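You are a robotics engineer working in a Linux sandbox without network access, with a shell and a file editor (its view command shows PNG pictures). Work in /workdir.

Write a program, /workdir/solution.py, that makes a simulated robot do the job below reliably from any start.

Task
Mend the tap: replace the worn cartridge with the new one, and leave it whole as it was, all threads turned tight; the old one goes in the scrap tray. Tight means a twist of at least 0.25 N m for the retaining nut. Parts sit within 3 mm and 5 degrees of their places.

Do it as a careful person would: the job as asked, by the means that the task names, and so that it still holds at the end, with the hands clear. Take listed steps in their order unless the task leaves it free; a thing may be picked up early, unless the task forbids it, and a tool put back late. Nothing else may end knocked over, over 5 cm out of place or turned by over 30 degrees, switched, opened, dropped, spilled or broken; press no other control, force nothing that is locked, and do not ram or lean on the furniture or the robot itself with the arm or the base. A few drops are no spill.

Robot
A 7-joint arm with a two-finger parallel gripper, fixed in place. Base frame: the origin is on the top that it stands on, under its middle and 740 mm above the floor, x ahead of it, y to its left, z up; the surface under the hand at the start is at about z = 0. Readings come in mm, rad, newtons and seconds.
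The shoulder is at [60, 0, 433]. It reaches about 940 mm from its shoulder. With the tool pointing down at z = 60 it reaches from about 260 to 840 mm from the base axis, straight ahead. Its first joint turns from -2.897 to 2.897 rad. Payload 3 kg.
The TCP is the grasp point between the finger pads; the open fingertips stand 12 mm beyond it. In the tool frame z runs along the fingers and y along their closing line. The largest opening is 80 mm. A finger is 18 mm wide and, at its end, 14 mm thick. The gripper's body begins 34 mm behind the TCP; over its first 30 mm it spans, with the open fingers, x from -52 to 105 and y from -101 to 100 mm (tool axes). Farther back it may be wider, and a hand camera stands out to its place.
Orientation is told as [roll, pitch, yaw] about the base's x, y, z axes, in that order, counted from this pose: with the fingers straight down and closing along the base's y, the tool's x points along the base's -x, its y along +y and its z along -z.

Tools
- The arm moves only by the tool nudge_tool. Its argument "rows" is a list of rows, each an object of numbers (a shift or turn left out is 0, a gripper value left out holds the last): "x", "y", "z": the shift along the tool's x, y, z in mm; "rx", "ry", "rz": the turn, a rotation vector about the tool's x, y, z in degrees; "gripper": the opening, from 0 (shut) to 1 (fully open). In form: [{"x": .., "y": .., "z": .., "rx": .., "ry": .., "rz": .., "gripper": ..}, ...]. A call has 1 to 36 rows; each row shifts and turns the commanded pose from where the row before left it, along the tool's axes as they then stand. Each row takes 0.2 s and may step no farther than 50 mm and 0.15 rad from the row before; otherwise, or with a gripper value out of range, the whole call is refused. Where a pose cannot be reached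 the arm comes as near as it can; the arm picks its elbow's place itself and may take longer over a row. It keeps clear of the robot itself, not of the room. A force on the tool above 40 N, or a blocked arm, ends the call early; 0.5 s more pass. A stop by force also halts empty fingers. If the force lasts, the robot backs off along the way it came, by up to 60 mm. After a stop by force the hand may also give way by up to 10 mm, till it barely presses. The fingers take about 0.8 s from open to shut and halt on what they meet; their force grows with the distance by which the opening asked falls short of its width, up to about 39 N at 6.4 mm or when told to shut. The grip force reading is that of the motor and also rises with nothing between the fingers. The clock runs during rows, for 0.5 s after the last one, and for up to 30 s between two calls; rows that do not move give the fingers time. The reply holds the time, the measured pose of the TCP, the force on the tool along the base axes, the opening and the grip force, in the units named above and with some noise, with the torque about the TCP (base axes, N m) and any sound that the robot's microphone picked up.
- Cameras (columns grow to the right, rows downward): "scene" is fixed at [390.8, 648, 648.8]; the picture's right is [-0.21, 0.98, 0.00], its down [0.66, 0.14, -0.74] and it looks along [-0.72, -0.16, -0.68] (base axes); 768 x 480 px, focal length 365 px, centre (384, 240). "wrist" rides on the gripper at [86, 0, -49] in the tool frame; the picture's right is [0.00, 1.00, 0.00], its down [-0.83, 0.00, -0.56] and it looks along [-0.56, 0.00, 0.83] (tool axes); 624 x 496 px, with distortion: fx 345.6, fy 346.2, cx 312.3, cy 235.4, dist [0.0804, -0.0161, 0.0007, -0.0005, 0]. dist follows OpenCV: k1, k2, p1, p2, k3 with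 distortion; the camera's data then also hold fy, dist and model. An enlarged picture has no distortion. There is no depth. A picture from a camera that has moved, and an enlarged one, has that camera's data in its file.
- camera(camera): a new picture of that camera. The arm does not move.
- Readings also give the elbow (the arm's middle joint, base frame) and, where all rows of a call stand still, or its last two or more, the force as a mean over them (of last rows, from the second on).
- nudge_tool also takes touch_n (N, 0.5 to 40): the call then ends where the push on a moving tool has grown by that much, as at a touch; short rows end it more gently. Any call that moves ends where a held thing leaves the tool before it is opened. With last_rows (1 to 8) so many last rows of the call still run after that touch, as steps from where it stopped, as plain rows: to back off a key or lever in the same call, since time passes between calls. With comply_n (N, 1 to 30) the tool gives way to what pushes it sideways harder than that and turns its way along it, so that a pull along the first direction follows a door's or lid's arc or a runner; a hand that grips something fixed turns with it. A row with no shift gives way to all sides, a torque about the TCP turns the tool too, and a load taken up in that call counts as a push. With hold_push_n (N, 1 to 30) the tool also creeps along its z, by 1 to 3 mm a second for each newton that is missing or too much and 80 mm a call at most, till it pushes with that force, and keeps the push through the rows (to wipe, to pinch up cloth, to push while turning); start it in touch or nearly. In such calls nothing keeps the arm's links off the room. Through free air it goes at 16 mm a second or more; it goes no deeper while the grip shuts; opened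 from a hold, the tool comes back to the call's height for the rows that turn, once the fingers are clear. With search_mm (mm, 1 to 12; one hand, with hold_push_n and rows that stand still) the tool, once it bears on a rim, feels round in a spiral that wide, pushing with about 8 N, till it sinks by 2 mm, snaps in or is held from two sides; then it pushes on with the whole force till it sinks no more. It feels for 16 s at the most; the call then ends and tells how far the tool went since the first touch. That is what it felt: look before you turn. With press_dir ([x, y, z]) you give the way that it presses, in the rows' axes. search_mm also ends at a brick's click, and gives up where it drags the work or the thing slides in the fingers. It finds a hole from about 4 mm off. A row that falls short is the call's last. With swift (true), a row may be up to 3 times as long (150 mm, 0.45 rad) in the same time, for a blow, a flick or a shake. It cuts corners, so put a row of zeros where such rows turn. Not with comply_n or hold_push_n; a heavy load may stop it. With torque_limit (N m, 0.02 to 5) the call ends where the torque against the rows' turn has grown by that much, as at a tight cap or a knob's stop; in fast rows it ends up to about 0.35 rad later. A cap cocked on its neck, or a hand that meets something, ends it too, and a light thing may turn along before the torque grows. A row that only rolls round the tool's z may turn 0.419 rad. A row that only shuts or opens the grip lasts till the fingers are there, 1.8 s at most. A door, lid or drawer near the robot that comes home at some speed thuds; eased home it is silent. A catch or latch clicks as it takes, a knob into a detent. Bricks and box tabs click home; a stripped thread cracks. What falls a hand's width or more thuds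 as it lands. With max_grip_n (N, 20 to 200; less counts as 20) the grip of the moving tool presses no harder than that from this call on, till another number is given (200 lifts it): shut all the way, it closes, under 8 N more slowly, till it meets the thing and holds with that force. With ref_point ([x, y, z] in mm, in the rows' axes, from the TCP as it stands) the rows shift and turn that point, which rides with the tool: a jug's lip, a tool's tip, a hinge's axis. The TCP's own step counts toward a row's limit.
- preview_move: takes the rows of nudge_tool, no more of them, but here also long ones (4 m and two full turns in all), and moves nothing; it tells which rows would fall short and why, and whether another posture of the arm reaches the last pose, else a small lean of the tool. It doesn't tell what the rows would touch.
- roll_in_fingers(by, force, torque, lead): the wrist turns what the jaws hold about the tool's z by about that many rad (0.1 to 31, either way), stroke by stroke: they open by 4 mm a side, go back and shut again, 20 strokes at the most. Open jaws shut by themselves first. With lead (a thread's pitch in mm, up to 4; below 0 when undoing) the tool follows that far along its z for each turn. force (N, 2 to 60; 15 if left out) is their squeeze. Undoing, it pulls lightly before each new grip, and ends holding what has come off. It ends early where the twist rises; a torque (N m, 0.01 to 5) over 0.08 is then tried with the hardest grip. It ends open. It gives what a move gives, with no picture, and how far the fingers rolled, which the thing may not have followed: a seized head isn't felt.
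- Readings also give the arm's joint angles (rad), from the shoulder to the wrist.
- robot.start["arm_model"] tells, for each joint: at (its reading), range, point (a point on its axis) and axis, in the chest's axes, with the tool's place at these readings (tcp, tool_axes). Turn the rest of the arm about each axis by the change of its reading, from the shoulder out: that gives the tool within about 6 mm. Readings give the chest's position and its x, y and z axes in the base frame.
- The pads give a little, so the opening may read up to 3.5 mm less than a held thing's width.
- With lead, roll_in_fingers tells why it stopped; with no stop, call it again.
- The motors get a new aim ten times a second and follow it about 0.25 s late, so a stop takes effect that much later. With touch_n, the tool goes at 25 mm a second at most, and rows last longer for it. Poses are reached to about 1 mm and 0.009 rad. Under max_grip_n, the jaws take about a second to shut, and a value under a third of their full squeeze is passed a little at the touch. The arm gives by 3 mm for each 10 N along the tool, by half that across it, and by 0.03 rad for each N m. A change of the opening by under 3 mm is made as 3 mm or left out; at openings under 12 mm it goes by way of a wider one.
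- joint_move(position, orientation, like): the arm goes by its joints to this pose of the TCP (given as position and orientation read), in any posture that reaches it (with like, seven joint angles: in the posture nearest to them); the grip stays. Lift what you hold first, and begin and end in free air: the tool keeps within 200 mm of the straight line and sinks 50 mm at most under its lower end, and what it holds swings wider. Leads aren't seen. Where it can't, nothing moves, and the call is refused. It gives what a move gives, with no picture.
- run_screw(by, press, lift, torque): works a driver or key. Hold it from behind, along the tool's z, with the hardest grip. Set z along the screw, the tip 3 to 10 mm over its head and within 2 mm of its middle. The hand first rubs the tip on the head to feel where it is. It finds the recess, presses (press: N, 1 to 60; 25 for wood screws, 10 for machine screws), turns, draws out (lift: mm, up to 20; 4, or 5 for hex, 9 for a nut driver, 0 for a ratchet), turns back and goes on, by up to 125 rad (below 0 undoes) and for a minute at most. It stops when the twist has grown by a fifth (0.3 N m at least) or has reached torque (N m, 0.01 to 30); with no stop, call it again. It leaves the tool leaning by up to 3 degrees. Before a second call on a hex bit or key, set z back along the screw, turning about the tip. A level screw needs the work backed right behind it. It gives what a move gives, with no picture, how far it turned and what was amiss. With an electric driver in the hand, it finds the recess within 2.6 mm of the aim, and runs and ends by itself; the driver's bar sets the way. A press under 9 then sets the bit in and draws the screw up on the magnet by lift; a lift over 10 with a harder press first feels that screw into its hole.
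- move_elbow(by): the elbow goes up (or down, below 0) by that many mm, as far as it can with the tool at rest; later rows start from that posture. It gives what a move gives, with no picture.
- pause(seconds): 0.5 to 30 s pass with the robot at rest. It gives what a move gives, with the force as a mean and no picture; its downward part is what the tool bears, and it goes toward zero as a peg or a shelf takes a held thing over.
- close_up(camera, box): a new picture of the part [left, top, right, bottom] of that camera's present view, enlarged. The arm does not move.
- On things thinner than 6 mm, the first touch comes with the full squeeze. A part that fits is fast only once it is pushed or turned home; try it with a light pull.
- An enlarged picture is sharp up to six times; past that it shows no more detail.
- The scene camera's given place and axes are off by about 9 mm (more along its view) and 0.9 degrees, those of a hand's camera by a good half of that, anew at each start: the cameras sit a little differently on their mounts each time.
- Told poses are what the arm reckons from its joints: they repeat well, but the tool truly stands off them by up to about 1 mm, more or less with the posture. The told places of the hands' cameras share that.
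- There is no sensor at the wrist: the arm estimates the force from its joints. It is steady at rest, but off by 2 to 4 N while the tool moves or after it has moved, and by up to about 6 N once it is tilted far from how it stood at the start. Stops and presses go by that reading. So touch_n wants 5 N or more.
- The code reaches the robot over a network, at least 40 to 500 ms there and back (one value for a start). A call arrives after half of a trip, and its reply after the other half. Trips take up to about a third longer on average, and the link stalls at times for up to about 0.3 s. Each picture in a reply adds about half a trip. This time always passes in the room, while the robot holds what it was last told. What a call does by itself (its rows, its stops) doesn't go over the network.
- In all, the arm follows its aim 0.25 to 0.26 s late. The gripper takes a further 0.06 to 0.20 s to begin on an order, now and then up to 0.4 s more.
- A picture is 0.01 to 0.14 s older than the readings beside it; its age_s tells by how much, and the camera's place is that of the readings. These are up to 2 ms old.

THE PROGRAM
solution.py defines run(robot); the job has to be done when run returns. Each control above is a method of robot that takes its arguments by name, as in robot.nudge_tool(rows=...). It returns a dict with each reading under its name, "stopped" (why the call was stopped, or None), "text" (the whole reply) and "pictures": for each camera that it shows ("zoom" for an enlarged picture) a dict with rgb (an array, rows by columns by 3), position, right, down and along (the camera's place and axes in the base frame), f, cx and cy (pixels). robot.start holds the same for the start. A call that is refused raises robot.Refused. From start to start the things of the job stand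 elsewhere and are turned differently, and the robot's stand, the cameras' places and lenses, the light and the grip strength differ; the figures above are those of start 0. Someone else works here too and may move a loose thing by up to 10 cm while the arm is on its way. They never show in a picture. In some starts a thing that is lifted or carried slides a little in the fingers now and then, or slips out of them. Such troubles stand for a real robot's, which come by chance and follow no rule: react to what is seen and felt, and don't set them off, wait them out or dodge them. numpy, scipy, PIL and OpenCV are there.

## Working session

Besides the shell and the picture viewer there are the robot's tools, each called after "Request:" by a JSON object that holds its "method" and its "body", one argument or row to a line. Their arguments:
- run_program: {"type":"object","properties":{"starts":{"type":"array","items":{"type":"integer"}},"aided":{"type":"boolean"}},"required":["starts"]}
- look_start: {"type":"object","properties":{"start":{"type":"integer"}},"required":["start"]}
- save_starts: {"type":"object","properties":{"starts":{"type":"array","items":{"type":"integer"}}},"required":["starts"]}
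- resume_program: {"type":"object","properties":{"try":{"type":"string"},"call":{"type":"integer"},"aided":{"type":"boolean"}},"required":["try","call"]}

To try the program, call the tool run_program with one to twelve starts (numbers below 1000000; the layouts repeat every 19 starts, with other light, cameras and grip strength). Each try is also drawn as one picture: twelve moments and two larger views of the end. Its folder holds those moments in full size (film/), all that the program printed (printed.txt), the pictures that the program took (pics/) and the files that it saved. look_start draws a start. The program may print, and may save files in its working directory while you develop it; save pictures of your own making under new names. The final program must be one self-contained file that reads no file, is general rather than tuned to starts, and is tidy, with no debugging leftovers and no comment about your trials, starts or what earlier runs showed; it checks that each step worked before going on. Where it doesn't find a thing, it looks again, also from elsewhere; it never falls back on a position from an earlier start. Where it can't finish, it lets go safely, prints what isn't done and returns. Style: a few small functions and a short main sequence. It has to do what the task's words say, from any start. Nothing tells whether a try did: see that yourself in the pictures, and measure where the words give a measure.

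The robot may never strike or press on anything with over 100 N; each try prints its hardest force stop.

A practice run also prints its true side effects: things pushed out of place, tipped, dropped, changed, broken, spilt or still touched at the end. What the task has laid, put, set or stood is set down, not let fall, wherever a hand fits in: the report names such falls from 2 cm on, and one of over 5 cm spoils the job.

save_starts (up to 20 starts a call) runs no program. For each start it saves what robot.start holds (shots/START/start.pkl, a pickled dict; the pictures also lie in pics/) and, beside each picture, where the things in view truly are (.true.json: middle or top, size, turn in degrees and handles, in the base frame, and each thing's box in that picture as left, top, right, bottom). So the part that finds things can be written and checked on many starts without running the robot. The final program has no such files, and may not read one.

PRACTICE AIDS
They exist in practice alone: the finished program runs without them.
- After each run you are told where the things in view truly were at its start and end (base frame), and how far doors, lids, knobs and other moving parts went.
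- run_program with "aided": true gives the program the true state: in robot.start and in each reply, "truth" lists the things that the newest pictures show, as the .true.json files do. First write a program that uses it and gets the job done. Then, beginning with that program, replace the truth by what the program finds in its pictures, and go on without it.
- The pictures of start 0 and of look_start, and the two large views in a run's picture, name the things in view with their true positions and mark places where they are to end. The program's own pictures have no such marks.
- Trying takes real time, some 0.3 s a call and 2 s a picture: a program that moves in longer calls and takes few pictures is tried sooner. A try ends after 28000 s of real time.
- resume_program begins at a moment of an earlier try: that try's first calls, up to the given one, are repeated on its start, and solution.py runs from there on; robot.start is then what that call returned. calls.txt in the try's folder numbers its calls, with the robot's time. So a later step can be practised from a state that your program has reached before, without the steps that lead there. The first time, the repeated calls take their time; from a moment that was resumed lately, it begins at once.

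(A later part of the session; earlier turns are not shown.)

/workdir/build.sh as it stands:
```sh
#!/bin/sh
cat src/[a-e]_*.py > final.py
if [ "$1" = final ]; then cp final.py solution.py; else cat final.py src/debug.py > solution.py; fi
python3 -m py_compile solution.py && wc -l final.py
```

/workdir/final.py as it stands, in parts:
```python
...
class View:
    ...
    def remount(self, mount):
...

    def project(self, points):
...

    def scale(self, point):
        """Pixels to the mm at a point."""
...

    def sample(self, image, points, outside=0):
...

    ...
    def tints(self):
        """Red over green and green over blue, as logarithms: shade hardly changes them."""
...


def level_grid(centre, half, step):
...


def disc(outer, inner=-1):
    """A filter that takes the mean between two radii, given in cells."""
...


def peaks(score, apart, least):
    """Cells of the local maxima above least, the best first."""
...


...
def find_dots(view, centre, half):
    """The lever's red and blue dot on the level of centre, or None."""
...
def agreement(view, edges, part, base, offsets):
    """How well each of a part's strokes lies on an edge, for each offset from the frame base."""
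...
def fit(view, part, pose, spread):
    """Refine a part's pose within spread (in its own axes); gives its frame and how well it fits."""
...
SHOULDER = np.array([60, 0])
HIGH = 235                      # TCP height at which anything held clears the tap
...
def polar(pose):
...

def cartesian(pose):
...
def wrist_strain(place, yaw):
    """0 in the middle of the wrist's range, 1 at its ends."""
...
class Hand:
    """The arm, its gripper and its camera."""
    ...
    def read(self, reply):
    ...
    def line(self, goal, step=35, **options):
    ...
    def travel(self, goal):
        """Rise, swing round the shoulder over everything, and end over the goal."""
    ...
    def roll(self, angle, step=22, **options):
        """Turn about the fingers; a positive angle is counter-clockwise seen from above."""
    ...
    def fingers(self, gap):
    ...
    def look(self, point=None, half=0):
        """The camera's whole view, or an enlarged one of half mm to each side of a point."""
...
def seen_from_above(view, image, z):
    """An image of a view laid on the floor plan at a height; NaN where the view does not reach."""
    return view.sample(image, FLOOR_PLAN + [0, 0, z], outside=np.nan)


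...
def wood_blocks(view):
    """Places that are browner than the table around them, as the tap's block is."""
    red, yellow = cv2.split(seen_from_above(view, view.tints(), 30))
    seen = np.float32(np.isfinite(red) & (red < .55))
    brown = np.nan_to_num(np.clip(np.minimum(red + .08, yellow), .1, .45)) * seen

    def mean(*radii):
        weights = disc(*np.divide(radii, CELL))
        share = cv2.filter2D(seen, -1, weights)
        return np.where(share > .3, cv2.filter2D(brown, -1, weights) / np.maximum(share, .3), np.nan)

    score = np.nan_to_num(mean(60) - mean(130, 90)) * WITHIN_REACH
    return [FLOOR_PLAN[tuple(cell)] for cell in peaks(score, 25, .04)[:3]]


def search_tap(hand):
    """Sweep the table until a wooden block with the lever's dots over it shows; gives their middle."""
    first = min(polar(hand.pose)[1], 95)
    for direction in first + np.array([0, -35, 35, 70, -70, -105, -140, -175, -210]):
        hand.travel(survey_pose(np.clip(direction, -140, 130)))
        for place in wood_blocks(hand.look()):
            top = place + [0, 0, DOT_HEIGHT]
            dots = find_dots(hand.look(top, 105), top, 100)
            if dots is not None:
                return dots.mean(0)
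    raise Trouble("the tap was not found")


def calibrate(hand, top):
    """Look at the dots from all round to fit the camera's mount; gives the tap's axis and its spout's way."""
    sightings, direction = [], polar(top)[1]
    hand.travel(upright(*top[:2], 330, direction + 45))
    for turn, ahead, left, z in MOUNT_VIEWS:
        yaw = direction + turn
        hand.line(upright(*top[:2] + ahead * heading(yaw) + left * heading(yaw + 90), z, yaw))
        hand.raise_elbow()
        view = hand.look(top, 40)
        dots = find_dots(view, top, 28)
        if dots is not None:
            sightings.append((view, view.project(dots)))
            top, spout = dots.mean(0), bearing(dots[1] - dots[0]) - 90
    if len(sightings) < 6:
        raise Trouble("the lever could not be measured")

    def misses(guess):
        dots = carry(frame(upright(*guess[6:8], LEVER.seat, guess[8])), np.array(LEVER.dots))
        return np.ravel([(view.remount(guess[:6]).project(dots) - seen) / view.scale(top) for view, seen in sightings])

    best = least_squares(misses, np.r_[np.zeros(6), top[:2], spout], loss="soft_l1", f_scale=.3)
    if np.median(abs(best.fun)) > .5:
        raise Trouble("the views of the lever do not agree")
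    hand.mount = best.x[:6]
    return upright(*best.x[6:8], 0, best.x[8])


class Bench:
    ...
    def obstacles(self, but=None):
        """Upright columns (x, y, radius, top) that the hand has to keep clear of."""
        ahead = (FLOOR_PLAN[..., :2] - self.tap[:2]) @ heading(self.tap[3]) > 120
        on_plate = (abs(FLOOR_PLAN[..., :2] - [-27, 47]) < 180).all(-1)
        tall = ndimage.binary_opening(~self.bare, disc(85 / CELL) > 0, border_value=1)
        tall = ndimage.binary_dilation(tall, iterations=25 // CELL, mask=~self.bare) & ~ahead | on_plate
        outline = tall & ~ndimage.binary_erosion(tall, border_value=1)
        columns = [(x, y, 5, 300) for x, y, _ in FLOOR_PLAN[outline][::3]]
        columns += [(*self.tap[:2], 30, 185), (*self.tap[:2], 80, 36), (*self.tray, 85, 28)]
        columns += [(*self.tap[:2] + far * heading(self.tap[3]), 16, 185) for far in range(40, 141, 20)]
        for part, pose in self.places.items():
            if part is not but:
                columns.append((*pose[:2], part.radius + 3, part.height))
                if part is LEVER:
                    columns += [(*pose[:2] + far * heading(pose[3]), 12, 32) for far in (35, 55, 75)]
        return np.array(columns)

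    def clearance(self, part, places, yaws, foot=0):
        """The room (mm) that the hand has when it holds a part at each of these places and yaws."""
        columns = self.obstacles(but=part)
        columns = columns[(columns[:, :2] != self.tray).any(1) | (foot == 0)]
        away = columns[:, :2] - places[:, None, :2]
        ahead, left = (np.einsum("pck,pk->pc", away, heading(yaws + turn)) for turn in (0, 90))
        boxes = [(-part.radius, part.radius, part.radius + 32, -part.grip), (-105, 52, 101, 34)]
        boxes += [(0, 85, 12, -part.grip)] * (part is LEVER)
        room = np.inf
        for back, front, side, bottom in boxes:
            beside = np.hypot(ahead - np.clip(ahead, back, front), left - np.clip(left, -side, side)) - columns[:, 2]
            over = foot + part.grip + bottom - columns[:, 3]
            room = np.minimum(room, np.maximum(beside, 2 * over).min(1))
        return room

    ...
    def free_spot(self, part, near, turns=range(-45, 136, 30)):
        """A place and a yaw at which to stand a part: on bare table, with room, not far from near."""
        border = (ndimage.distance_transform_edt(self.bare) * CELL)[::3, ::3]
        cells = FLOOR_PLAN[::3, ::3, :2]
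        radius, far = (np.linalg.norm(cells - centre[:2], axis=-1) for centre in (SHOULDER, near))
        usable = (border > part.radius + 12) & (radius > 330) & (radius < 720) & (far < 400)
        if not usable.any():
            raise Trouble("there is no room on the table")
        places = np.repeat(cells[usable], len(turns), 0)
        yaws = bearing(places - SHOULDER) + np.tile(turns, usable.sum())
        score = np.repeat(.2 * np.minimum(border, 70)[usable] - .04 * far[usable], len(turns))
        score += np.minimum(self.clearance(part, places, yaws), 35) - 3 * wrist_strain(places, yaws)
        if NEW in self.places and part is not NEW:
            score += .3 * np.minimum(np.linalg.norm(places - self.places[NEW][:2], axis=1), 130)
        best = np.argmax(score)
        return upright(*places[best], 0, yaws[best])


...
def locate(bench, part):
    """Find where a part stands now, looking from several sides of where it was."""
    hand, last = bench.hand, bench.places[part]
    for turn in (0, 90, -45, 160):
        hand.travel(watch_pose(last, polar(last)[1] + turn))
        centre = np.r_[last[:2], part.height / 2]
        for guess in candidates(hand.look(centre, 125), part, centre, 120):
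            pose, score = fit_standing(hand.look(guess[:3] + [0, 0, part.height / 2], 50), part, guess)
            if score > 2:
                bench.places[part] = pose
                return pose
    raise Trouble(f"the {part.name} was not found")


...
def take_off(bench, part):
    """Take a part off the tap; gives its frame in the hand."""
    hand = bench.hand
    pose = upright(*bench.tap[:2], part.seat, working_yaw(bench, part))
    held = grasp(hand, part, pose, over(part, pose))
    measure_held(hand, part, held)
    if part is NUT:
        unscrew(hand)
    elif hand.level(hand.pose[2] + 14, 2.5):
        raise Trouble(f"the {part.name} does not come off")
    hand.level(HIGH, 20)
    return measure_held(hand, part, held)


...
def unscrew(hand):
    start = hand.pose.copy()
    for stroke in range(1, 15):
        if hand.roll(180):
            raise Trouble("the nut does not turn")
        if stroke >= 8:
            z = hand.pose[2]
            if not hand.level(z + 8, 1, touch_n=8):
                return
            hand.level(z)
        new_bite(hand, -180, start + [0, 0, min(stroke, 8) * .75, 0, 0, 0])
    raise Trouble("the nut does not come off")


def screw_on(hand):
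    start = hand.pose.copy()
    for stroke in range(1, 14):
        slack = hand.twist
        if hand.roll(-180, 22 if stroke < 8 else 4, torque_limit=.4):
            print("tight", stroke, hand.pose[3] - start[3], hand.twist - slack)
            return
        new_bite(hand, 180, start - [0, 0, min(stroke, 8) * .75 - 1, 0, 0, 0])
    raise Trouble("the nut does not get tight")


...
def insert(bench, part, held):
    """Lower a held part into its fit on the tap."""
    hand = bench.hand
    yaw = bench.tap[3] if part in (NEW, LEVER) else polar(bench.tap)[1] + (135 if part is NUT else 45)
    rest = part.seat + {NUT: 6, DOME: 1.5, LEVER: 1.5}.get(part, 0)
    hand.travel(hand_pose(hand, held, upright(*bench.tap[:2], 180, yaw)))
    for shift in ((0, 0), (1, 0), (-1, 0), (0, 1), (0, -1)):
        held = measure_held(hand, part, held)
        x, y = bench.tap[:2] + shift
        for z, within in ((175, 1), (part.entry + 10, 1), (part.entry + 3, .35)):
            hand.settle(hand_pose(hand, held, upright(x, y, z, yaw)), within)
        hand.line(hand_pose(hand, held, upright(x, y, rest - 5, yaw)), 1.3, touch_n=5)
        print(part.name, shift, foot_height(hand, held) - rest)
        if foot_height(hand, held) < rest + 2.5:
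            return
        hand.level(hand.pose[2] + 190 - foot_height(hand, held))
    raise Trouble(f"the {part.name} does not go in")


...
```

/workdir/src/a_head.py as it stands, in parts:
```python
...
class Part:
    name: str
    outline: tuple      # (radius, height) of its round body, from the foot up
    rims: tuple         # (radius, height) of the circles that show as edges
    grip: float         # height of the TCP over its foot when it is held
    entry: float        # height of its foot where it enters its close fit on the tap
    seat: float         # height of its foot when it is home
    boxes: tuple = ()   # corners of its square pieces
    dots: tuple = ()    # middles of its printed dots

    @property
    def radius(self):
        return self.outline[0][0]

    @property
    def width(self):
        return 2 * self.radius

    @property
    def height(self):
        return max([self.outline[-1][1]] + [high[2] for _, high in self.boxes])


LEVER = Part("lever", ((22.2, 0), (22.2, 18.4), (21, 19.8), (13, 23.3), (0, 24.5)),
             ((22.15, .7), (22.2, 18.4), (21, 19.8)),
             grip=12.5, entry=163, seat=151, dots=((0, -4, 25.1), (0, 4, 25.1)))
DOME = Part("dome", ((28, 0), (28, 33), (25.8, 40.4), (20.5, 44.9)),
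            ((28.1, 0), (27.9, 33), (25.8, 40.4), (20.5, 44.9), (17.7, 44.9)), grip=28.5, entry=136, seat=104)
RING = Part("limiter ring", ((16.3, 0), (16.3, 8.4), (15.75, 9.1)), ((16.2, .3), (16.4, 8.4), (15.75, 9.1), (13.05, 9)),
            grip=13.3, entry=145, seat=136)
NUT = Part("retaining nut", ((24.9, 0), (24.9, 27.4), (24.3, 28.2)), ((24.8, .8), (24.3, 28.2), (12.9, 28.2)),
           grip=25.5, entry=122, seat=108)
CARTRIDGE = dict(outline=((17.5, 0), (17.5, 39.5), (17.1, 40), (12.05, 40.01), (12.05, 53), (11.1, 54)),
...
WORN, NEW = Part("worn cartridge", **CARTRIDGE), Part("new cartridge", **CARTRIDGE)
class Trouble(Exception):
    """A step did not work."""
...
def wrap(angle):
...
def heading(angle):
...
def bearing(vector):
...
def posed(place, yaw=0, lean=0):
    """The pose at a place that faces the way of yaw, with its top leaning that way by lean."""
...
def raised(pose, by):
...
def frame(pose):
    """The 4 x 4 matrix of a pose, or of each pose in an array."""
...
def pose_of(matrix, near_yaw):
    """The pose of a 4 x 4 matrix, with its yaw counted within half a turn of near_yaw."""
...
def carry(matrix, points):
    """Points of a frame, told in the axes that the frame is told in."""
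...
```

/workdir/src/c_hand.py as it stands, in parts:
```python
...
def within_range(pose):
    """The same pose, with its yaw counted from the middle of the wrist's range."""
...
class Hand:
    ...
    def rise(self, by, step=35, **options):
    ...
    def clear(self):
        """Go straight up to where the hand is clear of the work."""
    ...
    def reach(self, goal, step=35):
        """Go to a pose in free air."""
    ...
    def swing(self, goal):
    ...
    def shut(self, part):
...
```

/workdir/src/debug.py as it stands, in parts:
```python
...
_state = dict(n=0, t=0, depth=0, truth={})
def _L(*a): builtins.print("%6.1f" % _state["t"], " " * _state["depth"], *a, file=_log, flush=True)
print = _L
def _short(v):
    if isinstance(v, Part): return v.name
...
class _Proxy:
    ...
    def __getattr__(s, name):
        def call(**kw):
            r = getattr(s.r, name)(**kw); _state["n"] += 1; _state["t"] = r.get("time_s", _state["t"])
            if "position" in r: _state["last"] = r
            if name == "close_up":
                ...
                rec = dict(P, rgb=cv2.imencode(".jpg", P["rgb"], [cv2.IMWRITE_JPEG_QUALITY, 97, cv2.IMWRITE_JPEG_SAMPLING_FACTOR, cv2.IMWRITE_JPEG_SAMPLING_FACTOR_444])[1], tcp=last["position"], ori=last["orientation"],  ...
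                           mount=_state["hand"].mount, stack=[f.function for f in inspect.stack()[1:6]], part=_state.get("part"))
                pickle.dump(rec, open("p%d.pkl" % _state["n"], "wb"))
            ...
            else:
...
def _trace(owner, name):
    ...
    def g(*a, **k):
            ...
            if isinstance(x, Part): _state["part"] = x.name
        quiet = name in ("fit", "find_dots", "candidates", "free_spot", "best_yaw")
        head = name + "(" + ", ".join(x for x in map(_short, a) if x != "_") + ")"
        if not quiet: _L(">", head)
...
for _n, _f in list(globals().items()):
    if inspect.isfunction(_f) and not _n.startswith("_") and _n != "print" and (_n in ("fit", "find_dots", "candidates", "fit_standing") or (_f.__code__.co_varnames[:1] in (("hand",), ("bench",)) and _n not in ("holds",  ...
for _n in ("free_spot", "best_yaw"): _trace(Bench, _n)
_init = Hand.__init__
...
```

```bash
cd /workdir; cat > src/d_bench.py <<'E'


# ---------------------------------------------------------------- finding the things on the table

CELL = 5
FLOOR_PLAN = level_grid([100, 0, 0], 900, CELL)
WITHIN_REACH = abs(np.linalg.norm(FLOOR_PLAN[..., :2] - SHOULDER, axis=-1) - 550) < 330
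DOT_HEIGHT = LEVER.seat + LEVER.dots[0][2]
TRAY_FLOOR, TRAY_RIM = 4, 28
MOUNT_VIEWS = ((45, 0, 0, 290), (45, 70, 0, 250), (-45, 0, 60, 300), (-45, 0, 0, 230), (0, 0, 0, 205),
               (90, 0, 0, 230), (135, 0, -60, 300), (135, 50, 0, 225), (170, 0, 0, 205))  # turn, ahead, left, z
HAND_SLICES = ((-105, 52, 101, 34), (-60, 60, 101, 100), (-95, 95, 95, 190))    # back, front, side, up


def seen_from_above(view, image, z):
    """An image of a view laid on the floor plan at a height; NaN where the view does not reach."""
    return view.sample(image, FLOOR_PLAN + [0, 0, z], outside=np.nan)


def look_round(hand, direction):
    """Views to all four sides from high over the table."""
    for turn in (-90, 0, 90, 180):
        hand.travel(cartesian(posed([430, direction, 375], direction + turn)))
        yield hand.look()


def wood_blocks(view):
    """Places that are browner than the table around them, as the tap's block is."""
    red, yellow = cv2.split(seen_from_above(view, view.tints(), 30))
    seen = np.float32(np.isfinite(red) & (red < .55))
    brown = np.nan_to_num(np.clip(np.minimum(red + .08, yellow), .1, .45)) * seen

    def mean(*radii):
        weights = disc(*np.divide(radii, CELL))
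        share = cv2.filter2D(seen, -1, weights)
        return np.where(share > .3, cv2.filter2D(brown, -1, weights) / np.maximum(share, .3), np.nan)

    score = np.nan_to_num(mean(60) - mean(130, 90)) * WITHIN_REACH
    return [FLOOR_PLAN[tuple(cell)] for cell in peaks(score, 25, .04)[:3]]


def search_tap(hand):
    """Look round until a wooden block with the lever's dots over it shows; gives their middle."""
    for direction in polar(hand.pose)[1] * np.array([1, .6, .2]) + [0, 15, -15]:
        for view in look_round(hand, np.clip(direction, -120, 110)):
            for place in wood_blocks(view):
                top = place + [0, 0, DOT_HEIGHT]
                dots = find_dots(hand.look(top, 105), top, 100)
                if dots is not None and find_dots(hand.look(dots[0], 40), dots[0], 15) is not None:
                    return dots.mean(0)
    raise Trouble("the tap was not found")


def calibrate(hand, top):
    """Look at the dots from all round to fit the camera's mount; gives the tap's axis and its spout's way."""
    sightings, direction = [], polar(top)[1]
    for number, (turn, ahead, left, z) in enumerate(MOUNT_VIEWS):
        pose = posed(carry(frame(posed([*top[:2], 0], direction + turn)), [ahead, left, z]), direction + turn)
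        hand.swing(pose)
        view = hand.look(top, 40)
        dots = find_dots(view, top, 28)
        if dots is not None:
            sightings.append((view, view.project(dots)))
            top, spout = dots.mean(0), bearing(dots[1] - dots[0]) - 90
        if len(sightings) < .6 * number:
            raise Trouble("the lever could not be measured")

    def misses(guess):
        dots = carry(frame(posed([*guess[6:8], LEVER.seat], guess[8])), np.array(LEVER.dots))
        return np.ravel([(view.remount(guess[:6]).project(dots) - seen) / view.scale(top) for view, seen in sightings])

    best = least_squares(misses, np.r_[np.zeros(6), top[:2], spout], loss="soft_l1", f_scale=.3)
    if np.median(abs(best.fun)) > .5:
        raise Trouble("the views of the lever do not agree")
    hand.mount = best.x[:6]
    return posed([*best.x[6:8], 0], best.x[8])


class Bench:
    """What is known of the table: the tap, the tray, where it is bare and the places of the loose parts."""

    def __init__(self, hand):
        self.hand, self.tap = hand, calibrate(hand, search_tap(hand))
        self.views, self.bare = [], np.zeros(FLOOR_PLAN.shape[:2], bool)
        for aside in (0, 20, -20):
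            self.survey(polar(self.tap)[1] + aside)
            trays, cartridges = self.patches(self.views, "red"), self.patches(self.views, "blue")
            if trays and cartridges:
                self.tray, self.places = trays[0], {NEW: posed([*cartridges[0], 0])}
                return
        raise Trouble("the scrap tray or the new cartridge was not found")

    def survey(self, direction):
        self.views += look_round(self.hand, direction)
        around = abs(np.linalg.norm(FLOOR_PLAN - self.tap[:3], axis=-1) - 150) < 40
        self.tint = np.nanmedian([seen_from_above(v, v.tints(), 0)[around] for v in self.views], axis=(0, 1))
        for view in self.views:
            bare = np.float32(np.linalg.norm(view.tints() - self.tint, axis=2) < .08)
            self.bare |= ndimage.binary_opening(seen_from_above(view, bare, 0) > .9, iterations=2)

    def patches(self, views, colour):
        """Places of the tray's red or the new cartridge's blue with bare table about them, the strongest first."""
        size, z = (35, 14) if colour == "red" else (12, 22)
        layers = []
        for view in views:
            red, yellow = cv2.split(view.tints() - self.tint)
            shown = red > .5 if colour == "red" else (red < -.3) & (yellow < -.4)
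            layers.append(ndimage.gaussian_filter(np.nan_to_num(seen_from_above(view, np.float32(shown), z)), size / CELL))
        near_table = ndimage.distance_transform_edt(~self.bare) * CELL < 40 + size
        score = np.max(layers, 0) * near_table * WITHIN_REACH
        return [FLOOR_PLAN[tuple(cell)][:2] for cell in peaks(score, 15, .3)]

    def follow_cartridge(self, view):
        """Note where a view shows the new cartridge, if it is on the table."""
        found = self.patches([view], "blue") if NEW in self.places else []
        if found:
            self.places[NEW][:2] = min(found, key=lambda place: np.linalg.norm(place - self.places[NEW][:2]))

    def ground(self, place):
        return TRAY_FLOOR * (np.linalg.norm(place[:2] - self.tray) < 66)

    def obstacles(self, but):
        """Upright columns (x, y, radius, top) that the hand has to keep clear of."""
        ahead = (FLOOR_PLAN[..., :2] - self.tap[:2]) @ heading(self.tap[3]) > 120
        on_stand = (abs(FLOOR_PLAN[..., :2] - [-27, 47]) < 180).all(-1)
        tall = ndimage.binary_opening(~self.bare, disc(85 / CELL) > 0, border_value=1)
        tall = ndimage.binary_dilation(tall, iterations=25 // CELL, mask=~self.bare) & ~ahead | on_stand
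        outline = tall & ~ndimage.binary_erosion(tall, border_value=1)
        columns = [(x, y, 5, 300) for x, y, _ in FLOOR_PLAN[outline][::3]]
        columns += [(*self.tap[:2], 30, 185), (*self.tap[:2], 80, 36), (*self.tray, 85, TRAY_RIM)]
        columns += [(*self.tap[:2] + far * heading(self.tap[3]), 16, 185) for far in range(40, 141, 20)]
        for part, pose in self.places.items():
            if part is not but:
                columns.append((*pose[:2], part.radius + 3, pose[2] + part.height))
                if part is LEVER:
                    columns += [(*pose[:2] + far * heading(pose[3]), 12, 32) for far in (35, 55, 75)]
        return np.array(columns)

    def clearance(self, part, places, yaws, lean=0):
        """The room (mm) that the hand has when it holds a part on the ground, for each place and yaw."""
        columns, sine, cosine = self.obstacles(but=part), *heading(90 - lean)
        away = columns[:, :2] - places[:, None, :2]
        ahead, left = (np.einsum("pck,pk->pc", away, heading(yaws + turn)) for turn in (0, 90))
        boxes = [(-part.radius, part.radius, part.radius + 32, -part.grip)] + [(0, 85, 12, -part.grip)] * (part is LEVER)
        boxes += [(back * cosine + up * sine, front * cosine + up * sine, side, up * cosine - max(front * sine, back * sine))
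                  for back, front, side, up in HAND_SLICES]
        room = np.inf
        for back, front, side, bottom in boxes:
            beside = np.hypot(ahead - np.clip(ahead, back, front), left - np.clip(left, -side, side)) - columns[:, 2]
            room = np.minimum(room, np.maximum(beside, 2 * (part.grip + bottom - columns[:, 3])))
        inside = (columns[:, 3] == TRAY_RIM) & (np.linalg.norm(away, axis=2) < 66)
        return np.where(inside, np.inf, room).min(1)

    def best_yaw(self, part, place, liking=lambda yaws: 0):
        """The hand's yaw that leaves most room round a part at a place."""
        yaws = np.arange(0, 360, 5.)
        room = self.clearance(part, np.tile(place[:2], (len(yaws), 1)), yaws)
        strain = wrist_strain(place, yaws)
        return yaws[np.argmax(np.minimum(room, 25) - 5 * strain - 200 * (strain > 1) + liking(yaws))]

    def free_spot(self, part, lean):
        """A place and a yaw at which a leaning hand can stand a part: on bare table, with room, near the tap."""
        turns, farthest = (range(-45, 136, 30), 700) if lean < 30 else (range(-45, 76, 15), 530)
        border = (ndimage.distance_transform_edt(self.bare) * CELL)[::3, ::3]
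        cells = FLOOR_PLAN[::3, ::3, :2]
        radius, far, tray = (np.linalg.norm(cells - centre[:2], axis=-1) for centre in (SHOULDER, self.tap, self.tray))
        usable = (border > part.radius + 12) & (radius > 330) & (radius < farthest) & (far < 450) & (tray > 100)
        if not usable.any():
            raise Trouble("there is no room on the table")
        places = np.repeat(cells[usable], len(turns), 0)
        yaws = bearing(places - SHOULDER) + np.tile(turns, usable.sum())
        score = np.repeat(.2 * np.minimum(border, 70)[usable] - .04 * far[usable], len(turns))
        score += np.minimum(self.clearance(part, places, yaws, lean), 35) - 3 * wrist_strain(places, yaws)
        if NEW in self.places:
            score += .3 * np.minimum(np.linalg.norm(places - self.places[NEW][:2], axis=1), 130)
        best = np.argmax(score)
        return np.r_[places[best], 0], yaws[best]

    def shun(self, place):
        """Stand nothing at a place any more."""
        self.bare &= np.linalg.norm(FLOOR_PLAN[..., :2] - place[:2], axis=-1) > 40
E
cat > src/e_job.py <<'E'


# ---------------------------------------------------------------- locating parts

FITS = 1.8      # least agreement of a part that is really there


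def close_look(hand, part, matrix):
    return hand.look(carry(matrix, [0, 0, part.height / 2]), 45)


def scan(view, part, pose, half):
    """Scores and frames of the likeliest places of a part within half mm of a pose, turned as it is."""
    grid = level_grid([0, 0, 0], half, 2)
    frames = frame(pose + np.pad(grid, ((0, 0), (0, 0), (0, 3))).reshape(-1, 6))
    score = agreement(view, view.edges(1.2 * view.scale(pose[:3])), part, frames).mean(1).reshape(grid.shape[:2])
    return [(score[row, column], frames[row * len(grid) + column]) for row, column in peaks(score, 9, .4)[:3]]


def sight_standing(hand, part, pose):
    """The pose of a part that stands within 120 mm of pose, or None."""
    view = hand.look(raised(pose, part.height / 2)[:3], 125)
    if part is LEVER:
        dots = find_dots(view, raised(pose, LEVER.dots[0][2])[:3], 120)
        guesses = [] if dots is None else [frame(posed([*dots.mean(0)[:2], pose[2]], bearing(dots[1] - dots[0]) - 90))]
    else:
        guesses = [matrix for _, matrix in scan(view, replace(part, boxes=()), pose, 120)]
    for guess in sorted(guesses, key=lambda matrix: np.linalg.norm(matrix[:2, 3] - pose[:2]) > 10):
        matrix, score = fit(close_look(hand, part, guess), replace(part, boxes=()), guess, guess,
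                            [5, 5, 0, 5 * (part is LEVER), 0, 0])
        if score > FITS + .5:
            return pose_of(matrix, 0)
    return None


def sight_lying(hand, part, pose):
    """The pose of a cartridge that lies on its side with its body at pose, or None."""
    middle, barrel = raised(pose, part.radius)[:3], replace(part, boxes=())
    view = hand.look(middle, 75)
    guesses = [guess for way in range(0, 360, 12)
               for guess in scan(view, barrel, posed(middle - [*20 * heading(way), 0], way, 90), 14)]
    for _, guess in sorted(guesses, key=lambda guess: -guess[0])[:3]:
        matrix, score = fit(view, barrel, guess, frame(posed(carry(guess, [0, 0, 25]), bearing(guess[:2, 2]))),
                            [4, 4, 2, 12, 0, 6])
        if score > FITS + .5:
            return pose_of(matrix, 0)
    return None


def watch(hand, place, turn):
    """Go to where the camera has a place in the middle of its view."""
    yaw = polar(place)[1] + turn
    pose = polar(posed([*place[:2] - 40 * heading(yaw), HIGH], yaw))
    hand.travel(cartesian(np.r_[np.clip(pose[0], 320, 740), pose[1:]]))


def locate(bench, part):
    """Find a loose part, looking from several sides of where it was."""
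    hand = bench.hand
    for turn in (0, 90, 180, -90, 45, 135):
        watch(hand, bench.places[part], turn)
        bench.follow_cartridge(hand.look())
        last = posed([*bench.places[part][:2], bench.ground(bench.places[part])], bench.places[part][3])
        pose = sight_standing(hand, part, last)
        if pose is None and part is NEW:
            pose = sight_lying(hand, part, last)
        if pose is not None:
            bench.places[part] = pose
            return pose
    raise Trouble(f"the {part.name} was not found")


def find_rib(hand, pose):
    """The pose of the standing new cartridge, turned the way that its stem and its rib show from two sides."""
    frames, votes = frame([posed(pose[:3], yaw) for yaw in range(0, 360, 3)]), 0
    for turn in (0, 140):
        watch(hand, pose, turn)
        view = close_look(hand, NEW, frames[0])
        edges = view.edges(max(1, .35 * view.scale(pose[:3])))
        frames[:, :3, 3] = fit(view, replace(NEW, boxes=()), frames[0], frames[0], [2, 2, 0, 0, 0, 0])[0][:3, 3]
        votes += np.array([(agreement(view, edges, NEW, matrix[None]) - 1).sum() for matrix in frames])
    return pose_of(frames[np.argmax(votes)], 0)


def height_on_tap(bench, part):
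    """How far a part stands above its seat on the tap; infinite if it is not there."""
    bench.hand.travel(posed([*bench.tap[:2], HIGH], polar(bench.tap)[1] + 45))
    home = frame(raised(bench.tap, part.seat))
    matrix, score = fit(close_look(bench.hand, part, home), part, home, home, [.4, .4, 4, 3 * part.keyed, 0, 0])
    return matrix[2, 3] - part.seat if score > FITS - .4 else np.inf


# ---------------------------------------------------------------- taking and putting down

def hover(hand, part, grip):
    """Open the fingers and bring them over a grip, just clear of the part."""
    hand.fingers(part.width + 18)
    hand.travel(grip)
    hand.reach(within_range(raised(grip, part.height - part.grip + 25)))


def grasp(hand, part, matrix, grip):
    """Come down round a part with this frame and shut the fingers; gives the part's frame in the hand."""
    grip = within_range(grip)
    if hand.line(raised(grip, 3), touch_n=10) or hand.line(grip, touch_n=10):
        raise Trouble(f"the hand met something by the {part.name}")
    hand.shut(part)
    held = np.linalg.inv(hand.frame) @ matrix
    held[1, 3] = 0
    return held


def measure(hand, part, held):
    """The frame of a held part in the hand, as the camera shows it now."""
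    view = close_look(hand, part, hand.frame @ held)
    matrix, score = fit(view, part, hand.frame @ held, hand.frame, [3, .5, 7, 6 * part.keyed, .5, 5])
    if score < FITS:
        raise Trouble(f"the {part.name} sits askew in the fingers")
    return np.linalg.inv(hand.frame) @ matrix


def lean_for(held):
    """The lean of the hand that stands a held part upright, or as nearly as the table lets it."""
    return min(np.degrees(np.arctan2(-held[0, 2], held[2, 2])), 60)


def bringing(held, foot, yaw):
    """The hand's pose with this yaw that brings the foot of a held part to a place."""
    pose = posed([0, 0, 0], yaw, lean_for(held))
    return within_range(np.r_[foot - (frame(pose) @ held)[:3, 3], pose[3:]])


def let_go(hand, part):
    hand.fingers(part.width + 16)
    hand.clear()


def lower(hand, goal):
    """Feel down for the ground that a held part is to meet at goal; gives how much higher it was."""
    hand.reach(raised(goal, 80))
    if not (hand.line(raised(goal, 9), touch_n=8) or hand.line(raised(goal, -8), 1.2, touch_n=5)):
        raise Trouble("there is no ground under the hand")
    return hand.pose[2] - goal[2]


def set_down(bench, part, held, spot, yaw):
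    hand = bench.hand
    hand.travel(bringing(held, spot, yaw))
    bench.follow_cartridge(hand.look())
    held = measure(hand, part, held)
    blocked = bench.clearance(part, spot[None], np.array([yaw]), lean_for(held))[0] < -5
    if blocked or lower(hand, bringing(held, spot, yaw)) > 2.5 + 4 * (lean_for(held) > 50):
        bench.shun(spot)
        raise Trouble(f"something is in the way of the {part.name}")
    bench.places[part] = posed(spot, bearing((hand.frame @ held)[:2, 0]))
    let_go(hand, part)


def park(bench, part, held):
    set_down(bench, part, held, *bench.free_spot(part, lean_for(held)))


def lift(bench, part, pose, centre, yaw, lean=0):
    """Grip a loose part at the height centre on its axis, if it is still at pose, and lift it."""
    hand, matrix = bench.hand, frame(pose)
    hover(hand, part, posed(carry(matrix, [0, 0, centre]), yaw, lean))
    shape = replace(part, boxes=()) if lean else part
    matrix, score = fit(close_look(hand, part, matrix), shape, matrix, frame(posed(pose[:3])), [3, 3, 0, 4 * part.keyed, 0, 0])
    if score < FITS + .4:
        raise Trouble(f"the {part.name} has been moved")
    held = grasp(hand, part, matrix, posed(carry(matrix, [0, 0, centre]), yaw, lean))
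    del bench.places[part]
    hand.clear()
    return measure(hand, shape, held)


def pick_up(bench, part):
    """Find a loose part and lift it so that it can go on the tap; gives its frame in the hand."""
    pose = locate(bench, part)
    if np.hypot(*pose[4:]) > 30:
        park(bench, replace(part), lift(bench, part, pose, 31, bearing(-frame(pose)[:2, 2]), -18))
        return pick_up(bench, part)
    if polar(pose)[0] > 745:
        park(bench, part, lift(bench, part, pose, part.grip, polar(pose)[1] + 180, 25))
        return pick_up(bench, part)
    if part is NEW:
        pose = find_rib(bench.hand, pose)

    def liking(yaws):
        rib_unseen = abs(wrap(yaws + 180 - pose[3])) * (part is NEW)
        return -.08 * rib_unseen - 100 * (wrist_strain(bench.tap, yaws + bench.tap[3] - pose[3]) > 1)

    return lift(bench, part, pose, part.grip, pose[3] if part is LEVER else bench.best_yaw(part, pose, liking))


# ---------------------------------------------------------------- working on the tap

def new_bite(hand, pose):
    """Let go of the nut, turn the empty hand back to pose and grip it again."""
    hand.fingers(NUT.width + 12)
    hand.roll(pose[3] - hand.aim[3])
    hand.line(pose)
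    hand.shut(NUT)


def unscrew(hand):
    """Turn the nut off by half turns, until a light pull lifts it."""
    start = hand.aim.copy()
    for stroke in range(1, 16):
        if hand.roll(180):
            raise Trouble("the nut does not turn")
        if stroke >= 8:
            top = hand.aim.copy()
            if not hand.rise(8, 1, touch_n=8):
                return
            hand.line(top)
        new_bite(hand, raised(start, min(stroke, 8) * .75))
    raise Trouble("the nut does not come off")


def screw_on(hand):
    """Turn the nut down by half turns, until it stands against the twist twice running."""
    start, turned = hand.aim.copy(), 0
    for _ in range(16):
        before, slack = hand.pose[3], hand.twist
        stopped = hand.roll(-180, 22 if turned < 1100 else 4, torque_limit=.4)
        stroke, twist = before - hand.pose[3], hand.twist - slack
        turned += stroke
        print("stroke", stroke, twist, turned)
        if stopped and stroke < 30 and twist > .3:
            return
        new_bite(hand, raised(start, .5 - min(turned / 240, 6)))
    raise Trouble("the nut does not get tight")


def take_off(bench, part):
    """Take a part off the tap; gives its frame in the hand."""
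    hand, home = bench.hand, raised(bench.tap, part.seat)
    yaw = bench.tap[3] if part is LEVER else polar(bench.tap)[1] + (-45 if part is NUT else 45)
    grip = posed(raised(home, part.grip)[:3], yaw)
    hover(hand, part, grip)
    close_look(hand, part, frame(home))
    held = grasp(hand, part, frame(home), grip)
    if part is NUT:
        unscrew(hand)
    elif hand.rise(14, 2.5):
        raise Trouble(f"the {part.name} does not come off")
    hand.clear()
    return held


def insert(bench, part, held):
    """Lower a held part into its fit on the tap; where it meets the rim, try a little to the side."""
    hand, rest = bench.hand, part.seat + part.proud

    def pose_at(place, turn=0):
        yaw = polar(bench.tap)[1] + 135 if part is NUT else bench.tap[3] - bearing(held[:2, 0])
        return bringing(held, bench.tap[:3] + place, yaw + turn * part.keyed)

    hand.travel(pose_at([0, 0, 185]))
    held = measure(hand, part, held)
    hand.reach(pose_at([0, 0, 175]))
    for x, y, turn in ((0, 0, 0), (0, 0, 0), (1, 0, 2), (-1, 0, -2), (0, 1, -2), (0, -1, 2), (0, 0, 4), (0, 0, -4)):
        hand.line(pose_at([x, y, part.entry + 12], turn), touch_n=8)
        held = measure(hand, part, held)
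        hand.line(pose_at([x, y, part.entry + 7], turn), 2.5, touch_n=8)
        hand.line(pose_at([x, y, part.entry + 3], turn), 2, touch_n=8)
        hand.line(pose_at([x, y, rest - 5], turn), 1.3, touch_n=5)
        short = (hand.frame @ measure(hand, part, held))[2, 3] - rest if False else (hand.frame @ held)[2, 3] - rest
        print(part.name, (x, y, turn), short, (hand.frame @ held)[:2, 3] - bench.tap[:2])
        if short < 2.5:
            return
        hand.rise(part.entry + 12 - rest - short, 5)
    raise Trouble(f"the {part.name} does not go in")


def press_home(hand, part):
    """Press the dome or the lever down with the fingertips till it clicks."""
    top = part.seat + part.height + 12
    hand.fingers(part.width + 16)
    hand.rise(top + 14 - hand.aim[2])
    hand.fingers(30 if part is DOME else 0)
    hand.rise(-8)
    if not hand.rise(-20, 1, touch_n=27):
        raise Trouble(f"the fingertips missed the {part.name}")
    print(part.name, hand.heard, hand.pose[2] - top)
    hand.clear()


# ---------------------------------------------------------------- the job

def scrap(bench, part, held):
    """Stand a part in the middle of the scrap tray."""
    for turn in (0, 90, 180, -90, 45, 135):
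        last = bench.tray
        bench.hand.travel(posed([*last, 300], polar(last)[1] + turn) if polar(last)[0] < 740 else
                          cartesian(posed([740, polar(last)[1], 280], polar(last)[1] + turn)))
        found = bench.patches([bench.hand.look()], "red")
        if found:
            bench.tray = found[0]
            if np.linalg.norm(bench.tray - last) < 12:
                spot = np.r_[bench.tray, TRAY_FLOOR]
                return set_down(bench, part, held, spot, bench.best_yaw(part, spot))
    raise Trouble("the scrap tray was not found")


def refit(bench, part, held):
    """Put a held part back on the tap, make it fast and see that it is home."""
    hand = bench.hand
    hand.heard = ""
    insert(bench, part, held)
    if part is NUT:
        screw_on(hand)
    if part in (DOME, LEVER):
        press_home(hand, part)
    else:
        let_go(hand, part)
    height = height_on_tap(bench, part)
    print("HEIGHT", part.name, height)
    if abs(height) > (2 if "snap" in hand.heard or part not in (DOME, LEVER) else .7):
        raise Trouble(f"the {part.name} is not home")


def recover(bench, part):
    """Empty the hand after a trouble, and note where the part has got to."""
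    hand = bench.hand
    if hand.load:
        hand.fingers(0)
        if hand.gap > 3 and not hand.rise(20, 5, touch_n=12):
            spot, yaw = bench.free_spot(part, 0)
            hand.travel(posed(spot, yaw))
            lower(hand, within_range(posed(spot + [0, 0, 14], yaw)))
        bench.places[part] = posed([*hand.pose[:2], 0], hand.pose[3])
    let_go(hand, part)
    if part in bench.places and np.linalg.norm(bench.places[part][:2] - bench.tap[:2]) < 30:
        if height_on_tap(bench, part) < 10:
            del bench.places[part]


def do(bench, step, part):
    """Take a part from wherever it is and do a step with it, starting afresh after a trouble."""
    for tries_left in range(5, -1, -1):
        try:
            return step(bench, part, (pick_up if part in bench.places else take_off)(bench, part))
        except Trouble as trouble:
            print("TROUBLE", trouble)
            recover(bench, part)
            if not tries_left:
                raise


def run(robot):
    steps = [(park, LEVER), (park, DOME), (park, RING), (park, NUT), (scrap, WORN),
             (refit, NEW), (refit, NUT), (refit, RING), (refit, DOME), (refit, LEVER)]
    try:
        bench = Bench(Hand(robot))
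        while steps:
            do(bench, *steps[0])
            del steps[0]
    except Trouble as trouble:
        print(f"Stopped, as {trouble}. Not done:", ", ".join(f"{step.__name__} the {part.name}" for step, part in steps))
E
python3 - <<'E'
s=open('/workdir/src/a_head.py').read()
s=s.replace('''    boxes: tuple = ()   # corners''','''    proud: float = 0    # how far over that it rests until it is screwed or pressed down
    boxes: tuple = ()   # corners''')
s=s.replace('''    @property
    def height(self):''','''    @property
    def keyed(self):
        return bool(self.boxes or self.dots)

    @property
    def height(self):''')
s=s.replace("seat=151,","seat=151, proud=1.5,").replace("seat=104)","seat=104, proud=1.5)").replace("seat=108)","seat=108, proud=6)")
open('/workdir/src/a_head.py','w').write(s)
s=open('/workdir/src/e_job.py').read()
s=s.replace("park(bench, replace(part), lift","park(bench, part, lift")
s=s.replace("short = (hand.frame @ measure(hand, part, held))[2, 3] - rest if False else (hand.frame @ held)[2, 3] - rest","short = (hand.frame @ held)[2, 3] - rest")
open('/workdir/src/e_job.py','w').write(s)
s=open('/workdir/src/debug.py').read()
s=s.replace('''quiet = name in ("fit", "find_dots", "candidates", "free_spot", "best_yaw")''','''quiet = name in ("fit", "find_dots", "free_spot", "best_yaw", "patches")''')
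s=s.replace('''(_n in ("fit", "find_dots", "candidates", "fit_standing") or''','''(_n in ("fit", "find_dots") or''')
s=s.replace('''_n not in ("holds", "hand_pose", "foot_height", "working_yaw")''','''_n not in ("close_look", "look_round", "park", "refit", "scrap")''')
s=s.replace('''for _n in ("free_spot", "best_yaw")''','''for _n in ("free_spot", "best_yaw", "patches")''')
s=s.replace('''        head = name + "(" + ", ".join(x for x in map(_short, a) if x != "_") + ")"''','''        head = name + "(" + ", ".join(x for x in map(_short, a[:3] if name == "fit" else a) if x != "_") + ")"''')
s=s.replace('''def _L(*a): builtins.print("%6.1f" % _state["t"], " " * _state["depth"], *a, file=_log, flush=True)''','''def _L(*a):
    builtins.print("%6.1f" % _state["t"], " " * _state["depth"], *a, file=_log, flush=True)
    if a and isinstance(a[0], str) and a[0].startswith(("TROUBLE", "Stopped")): builtins.print(int(_state["t"]), *a)''')
s=s.replace('''mount=_state["hand"].mount,''','''mount=_state["hand"].mount, aim=_state["hand"].aim,''')
open('/workdir/src/debug.py','w').write(s)
E
./build.sh; python3 -m pyflakes final.py 2>/dev/null
```

```text
985 final.py
```

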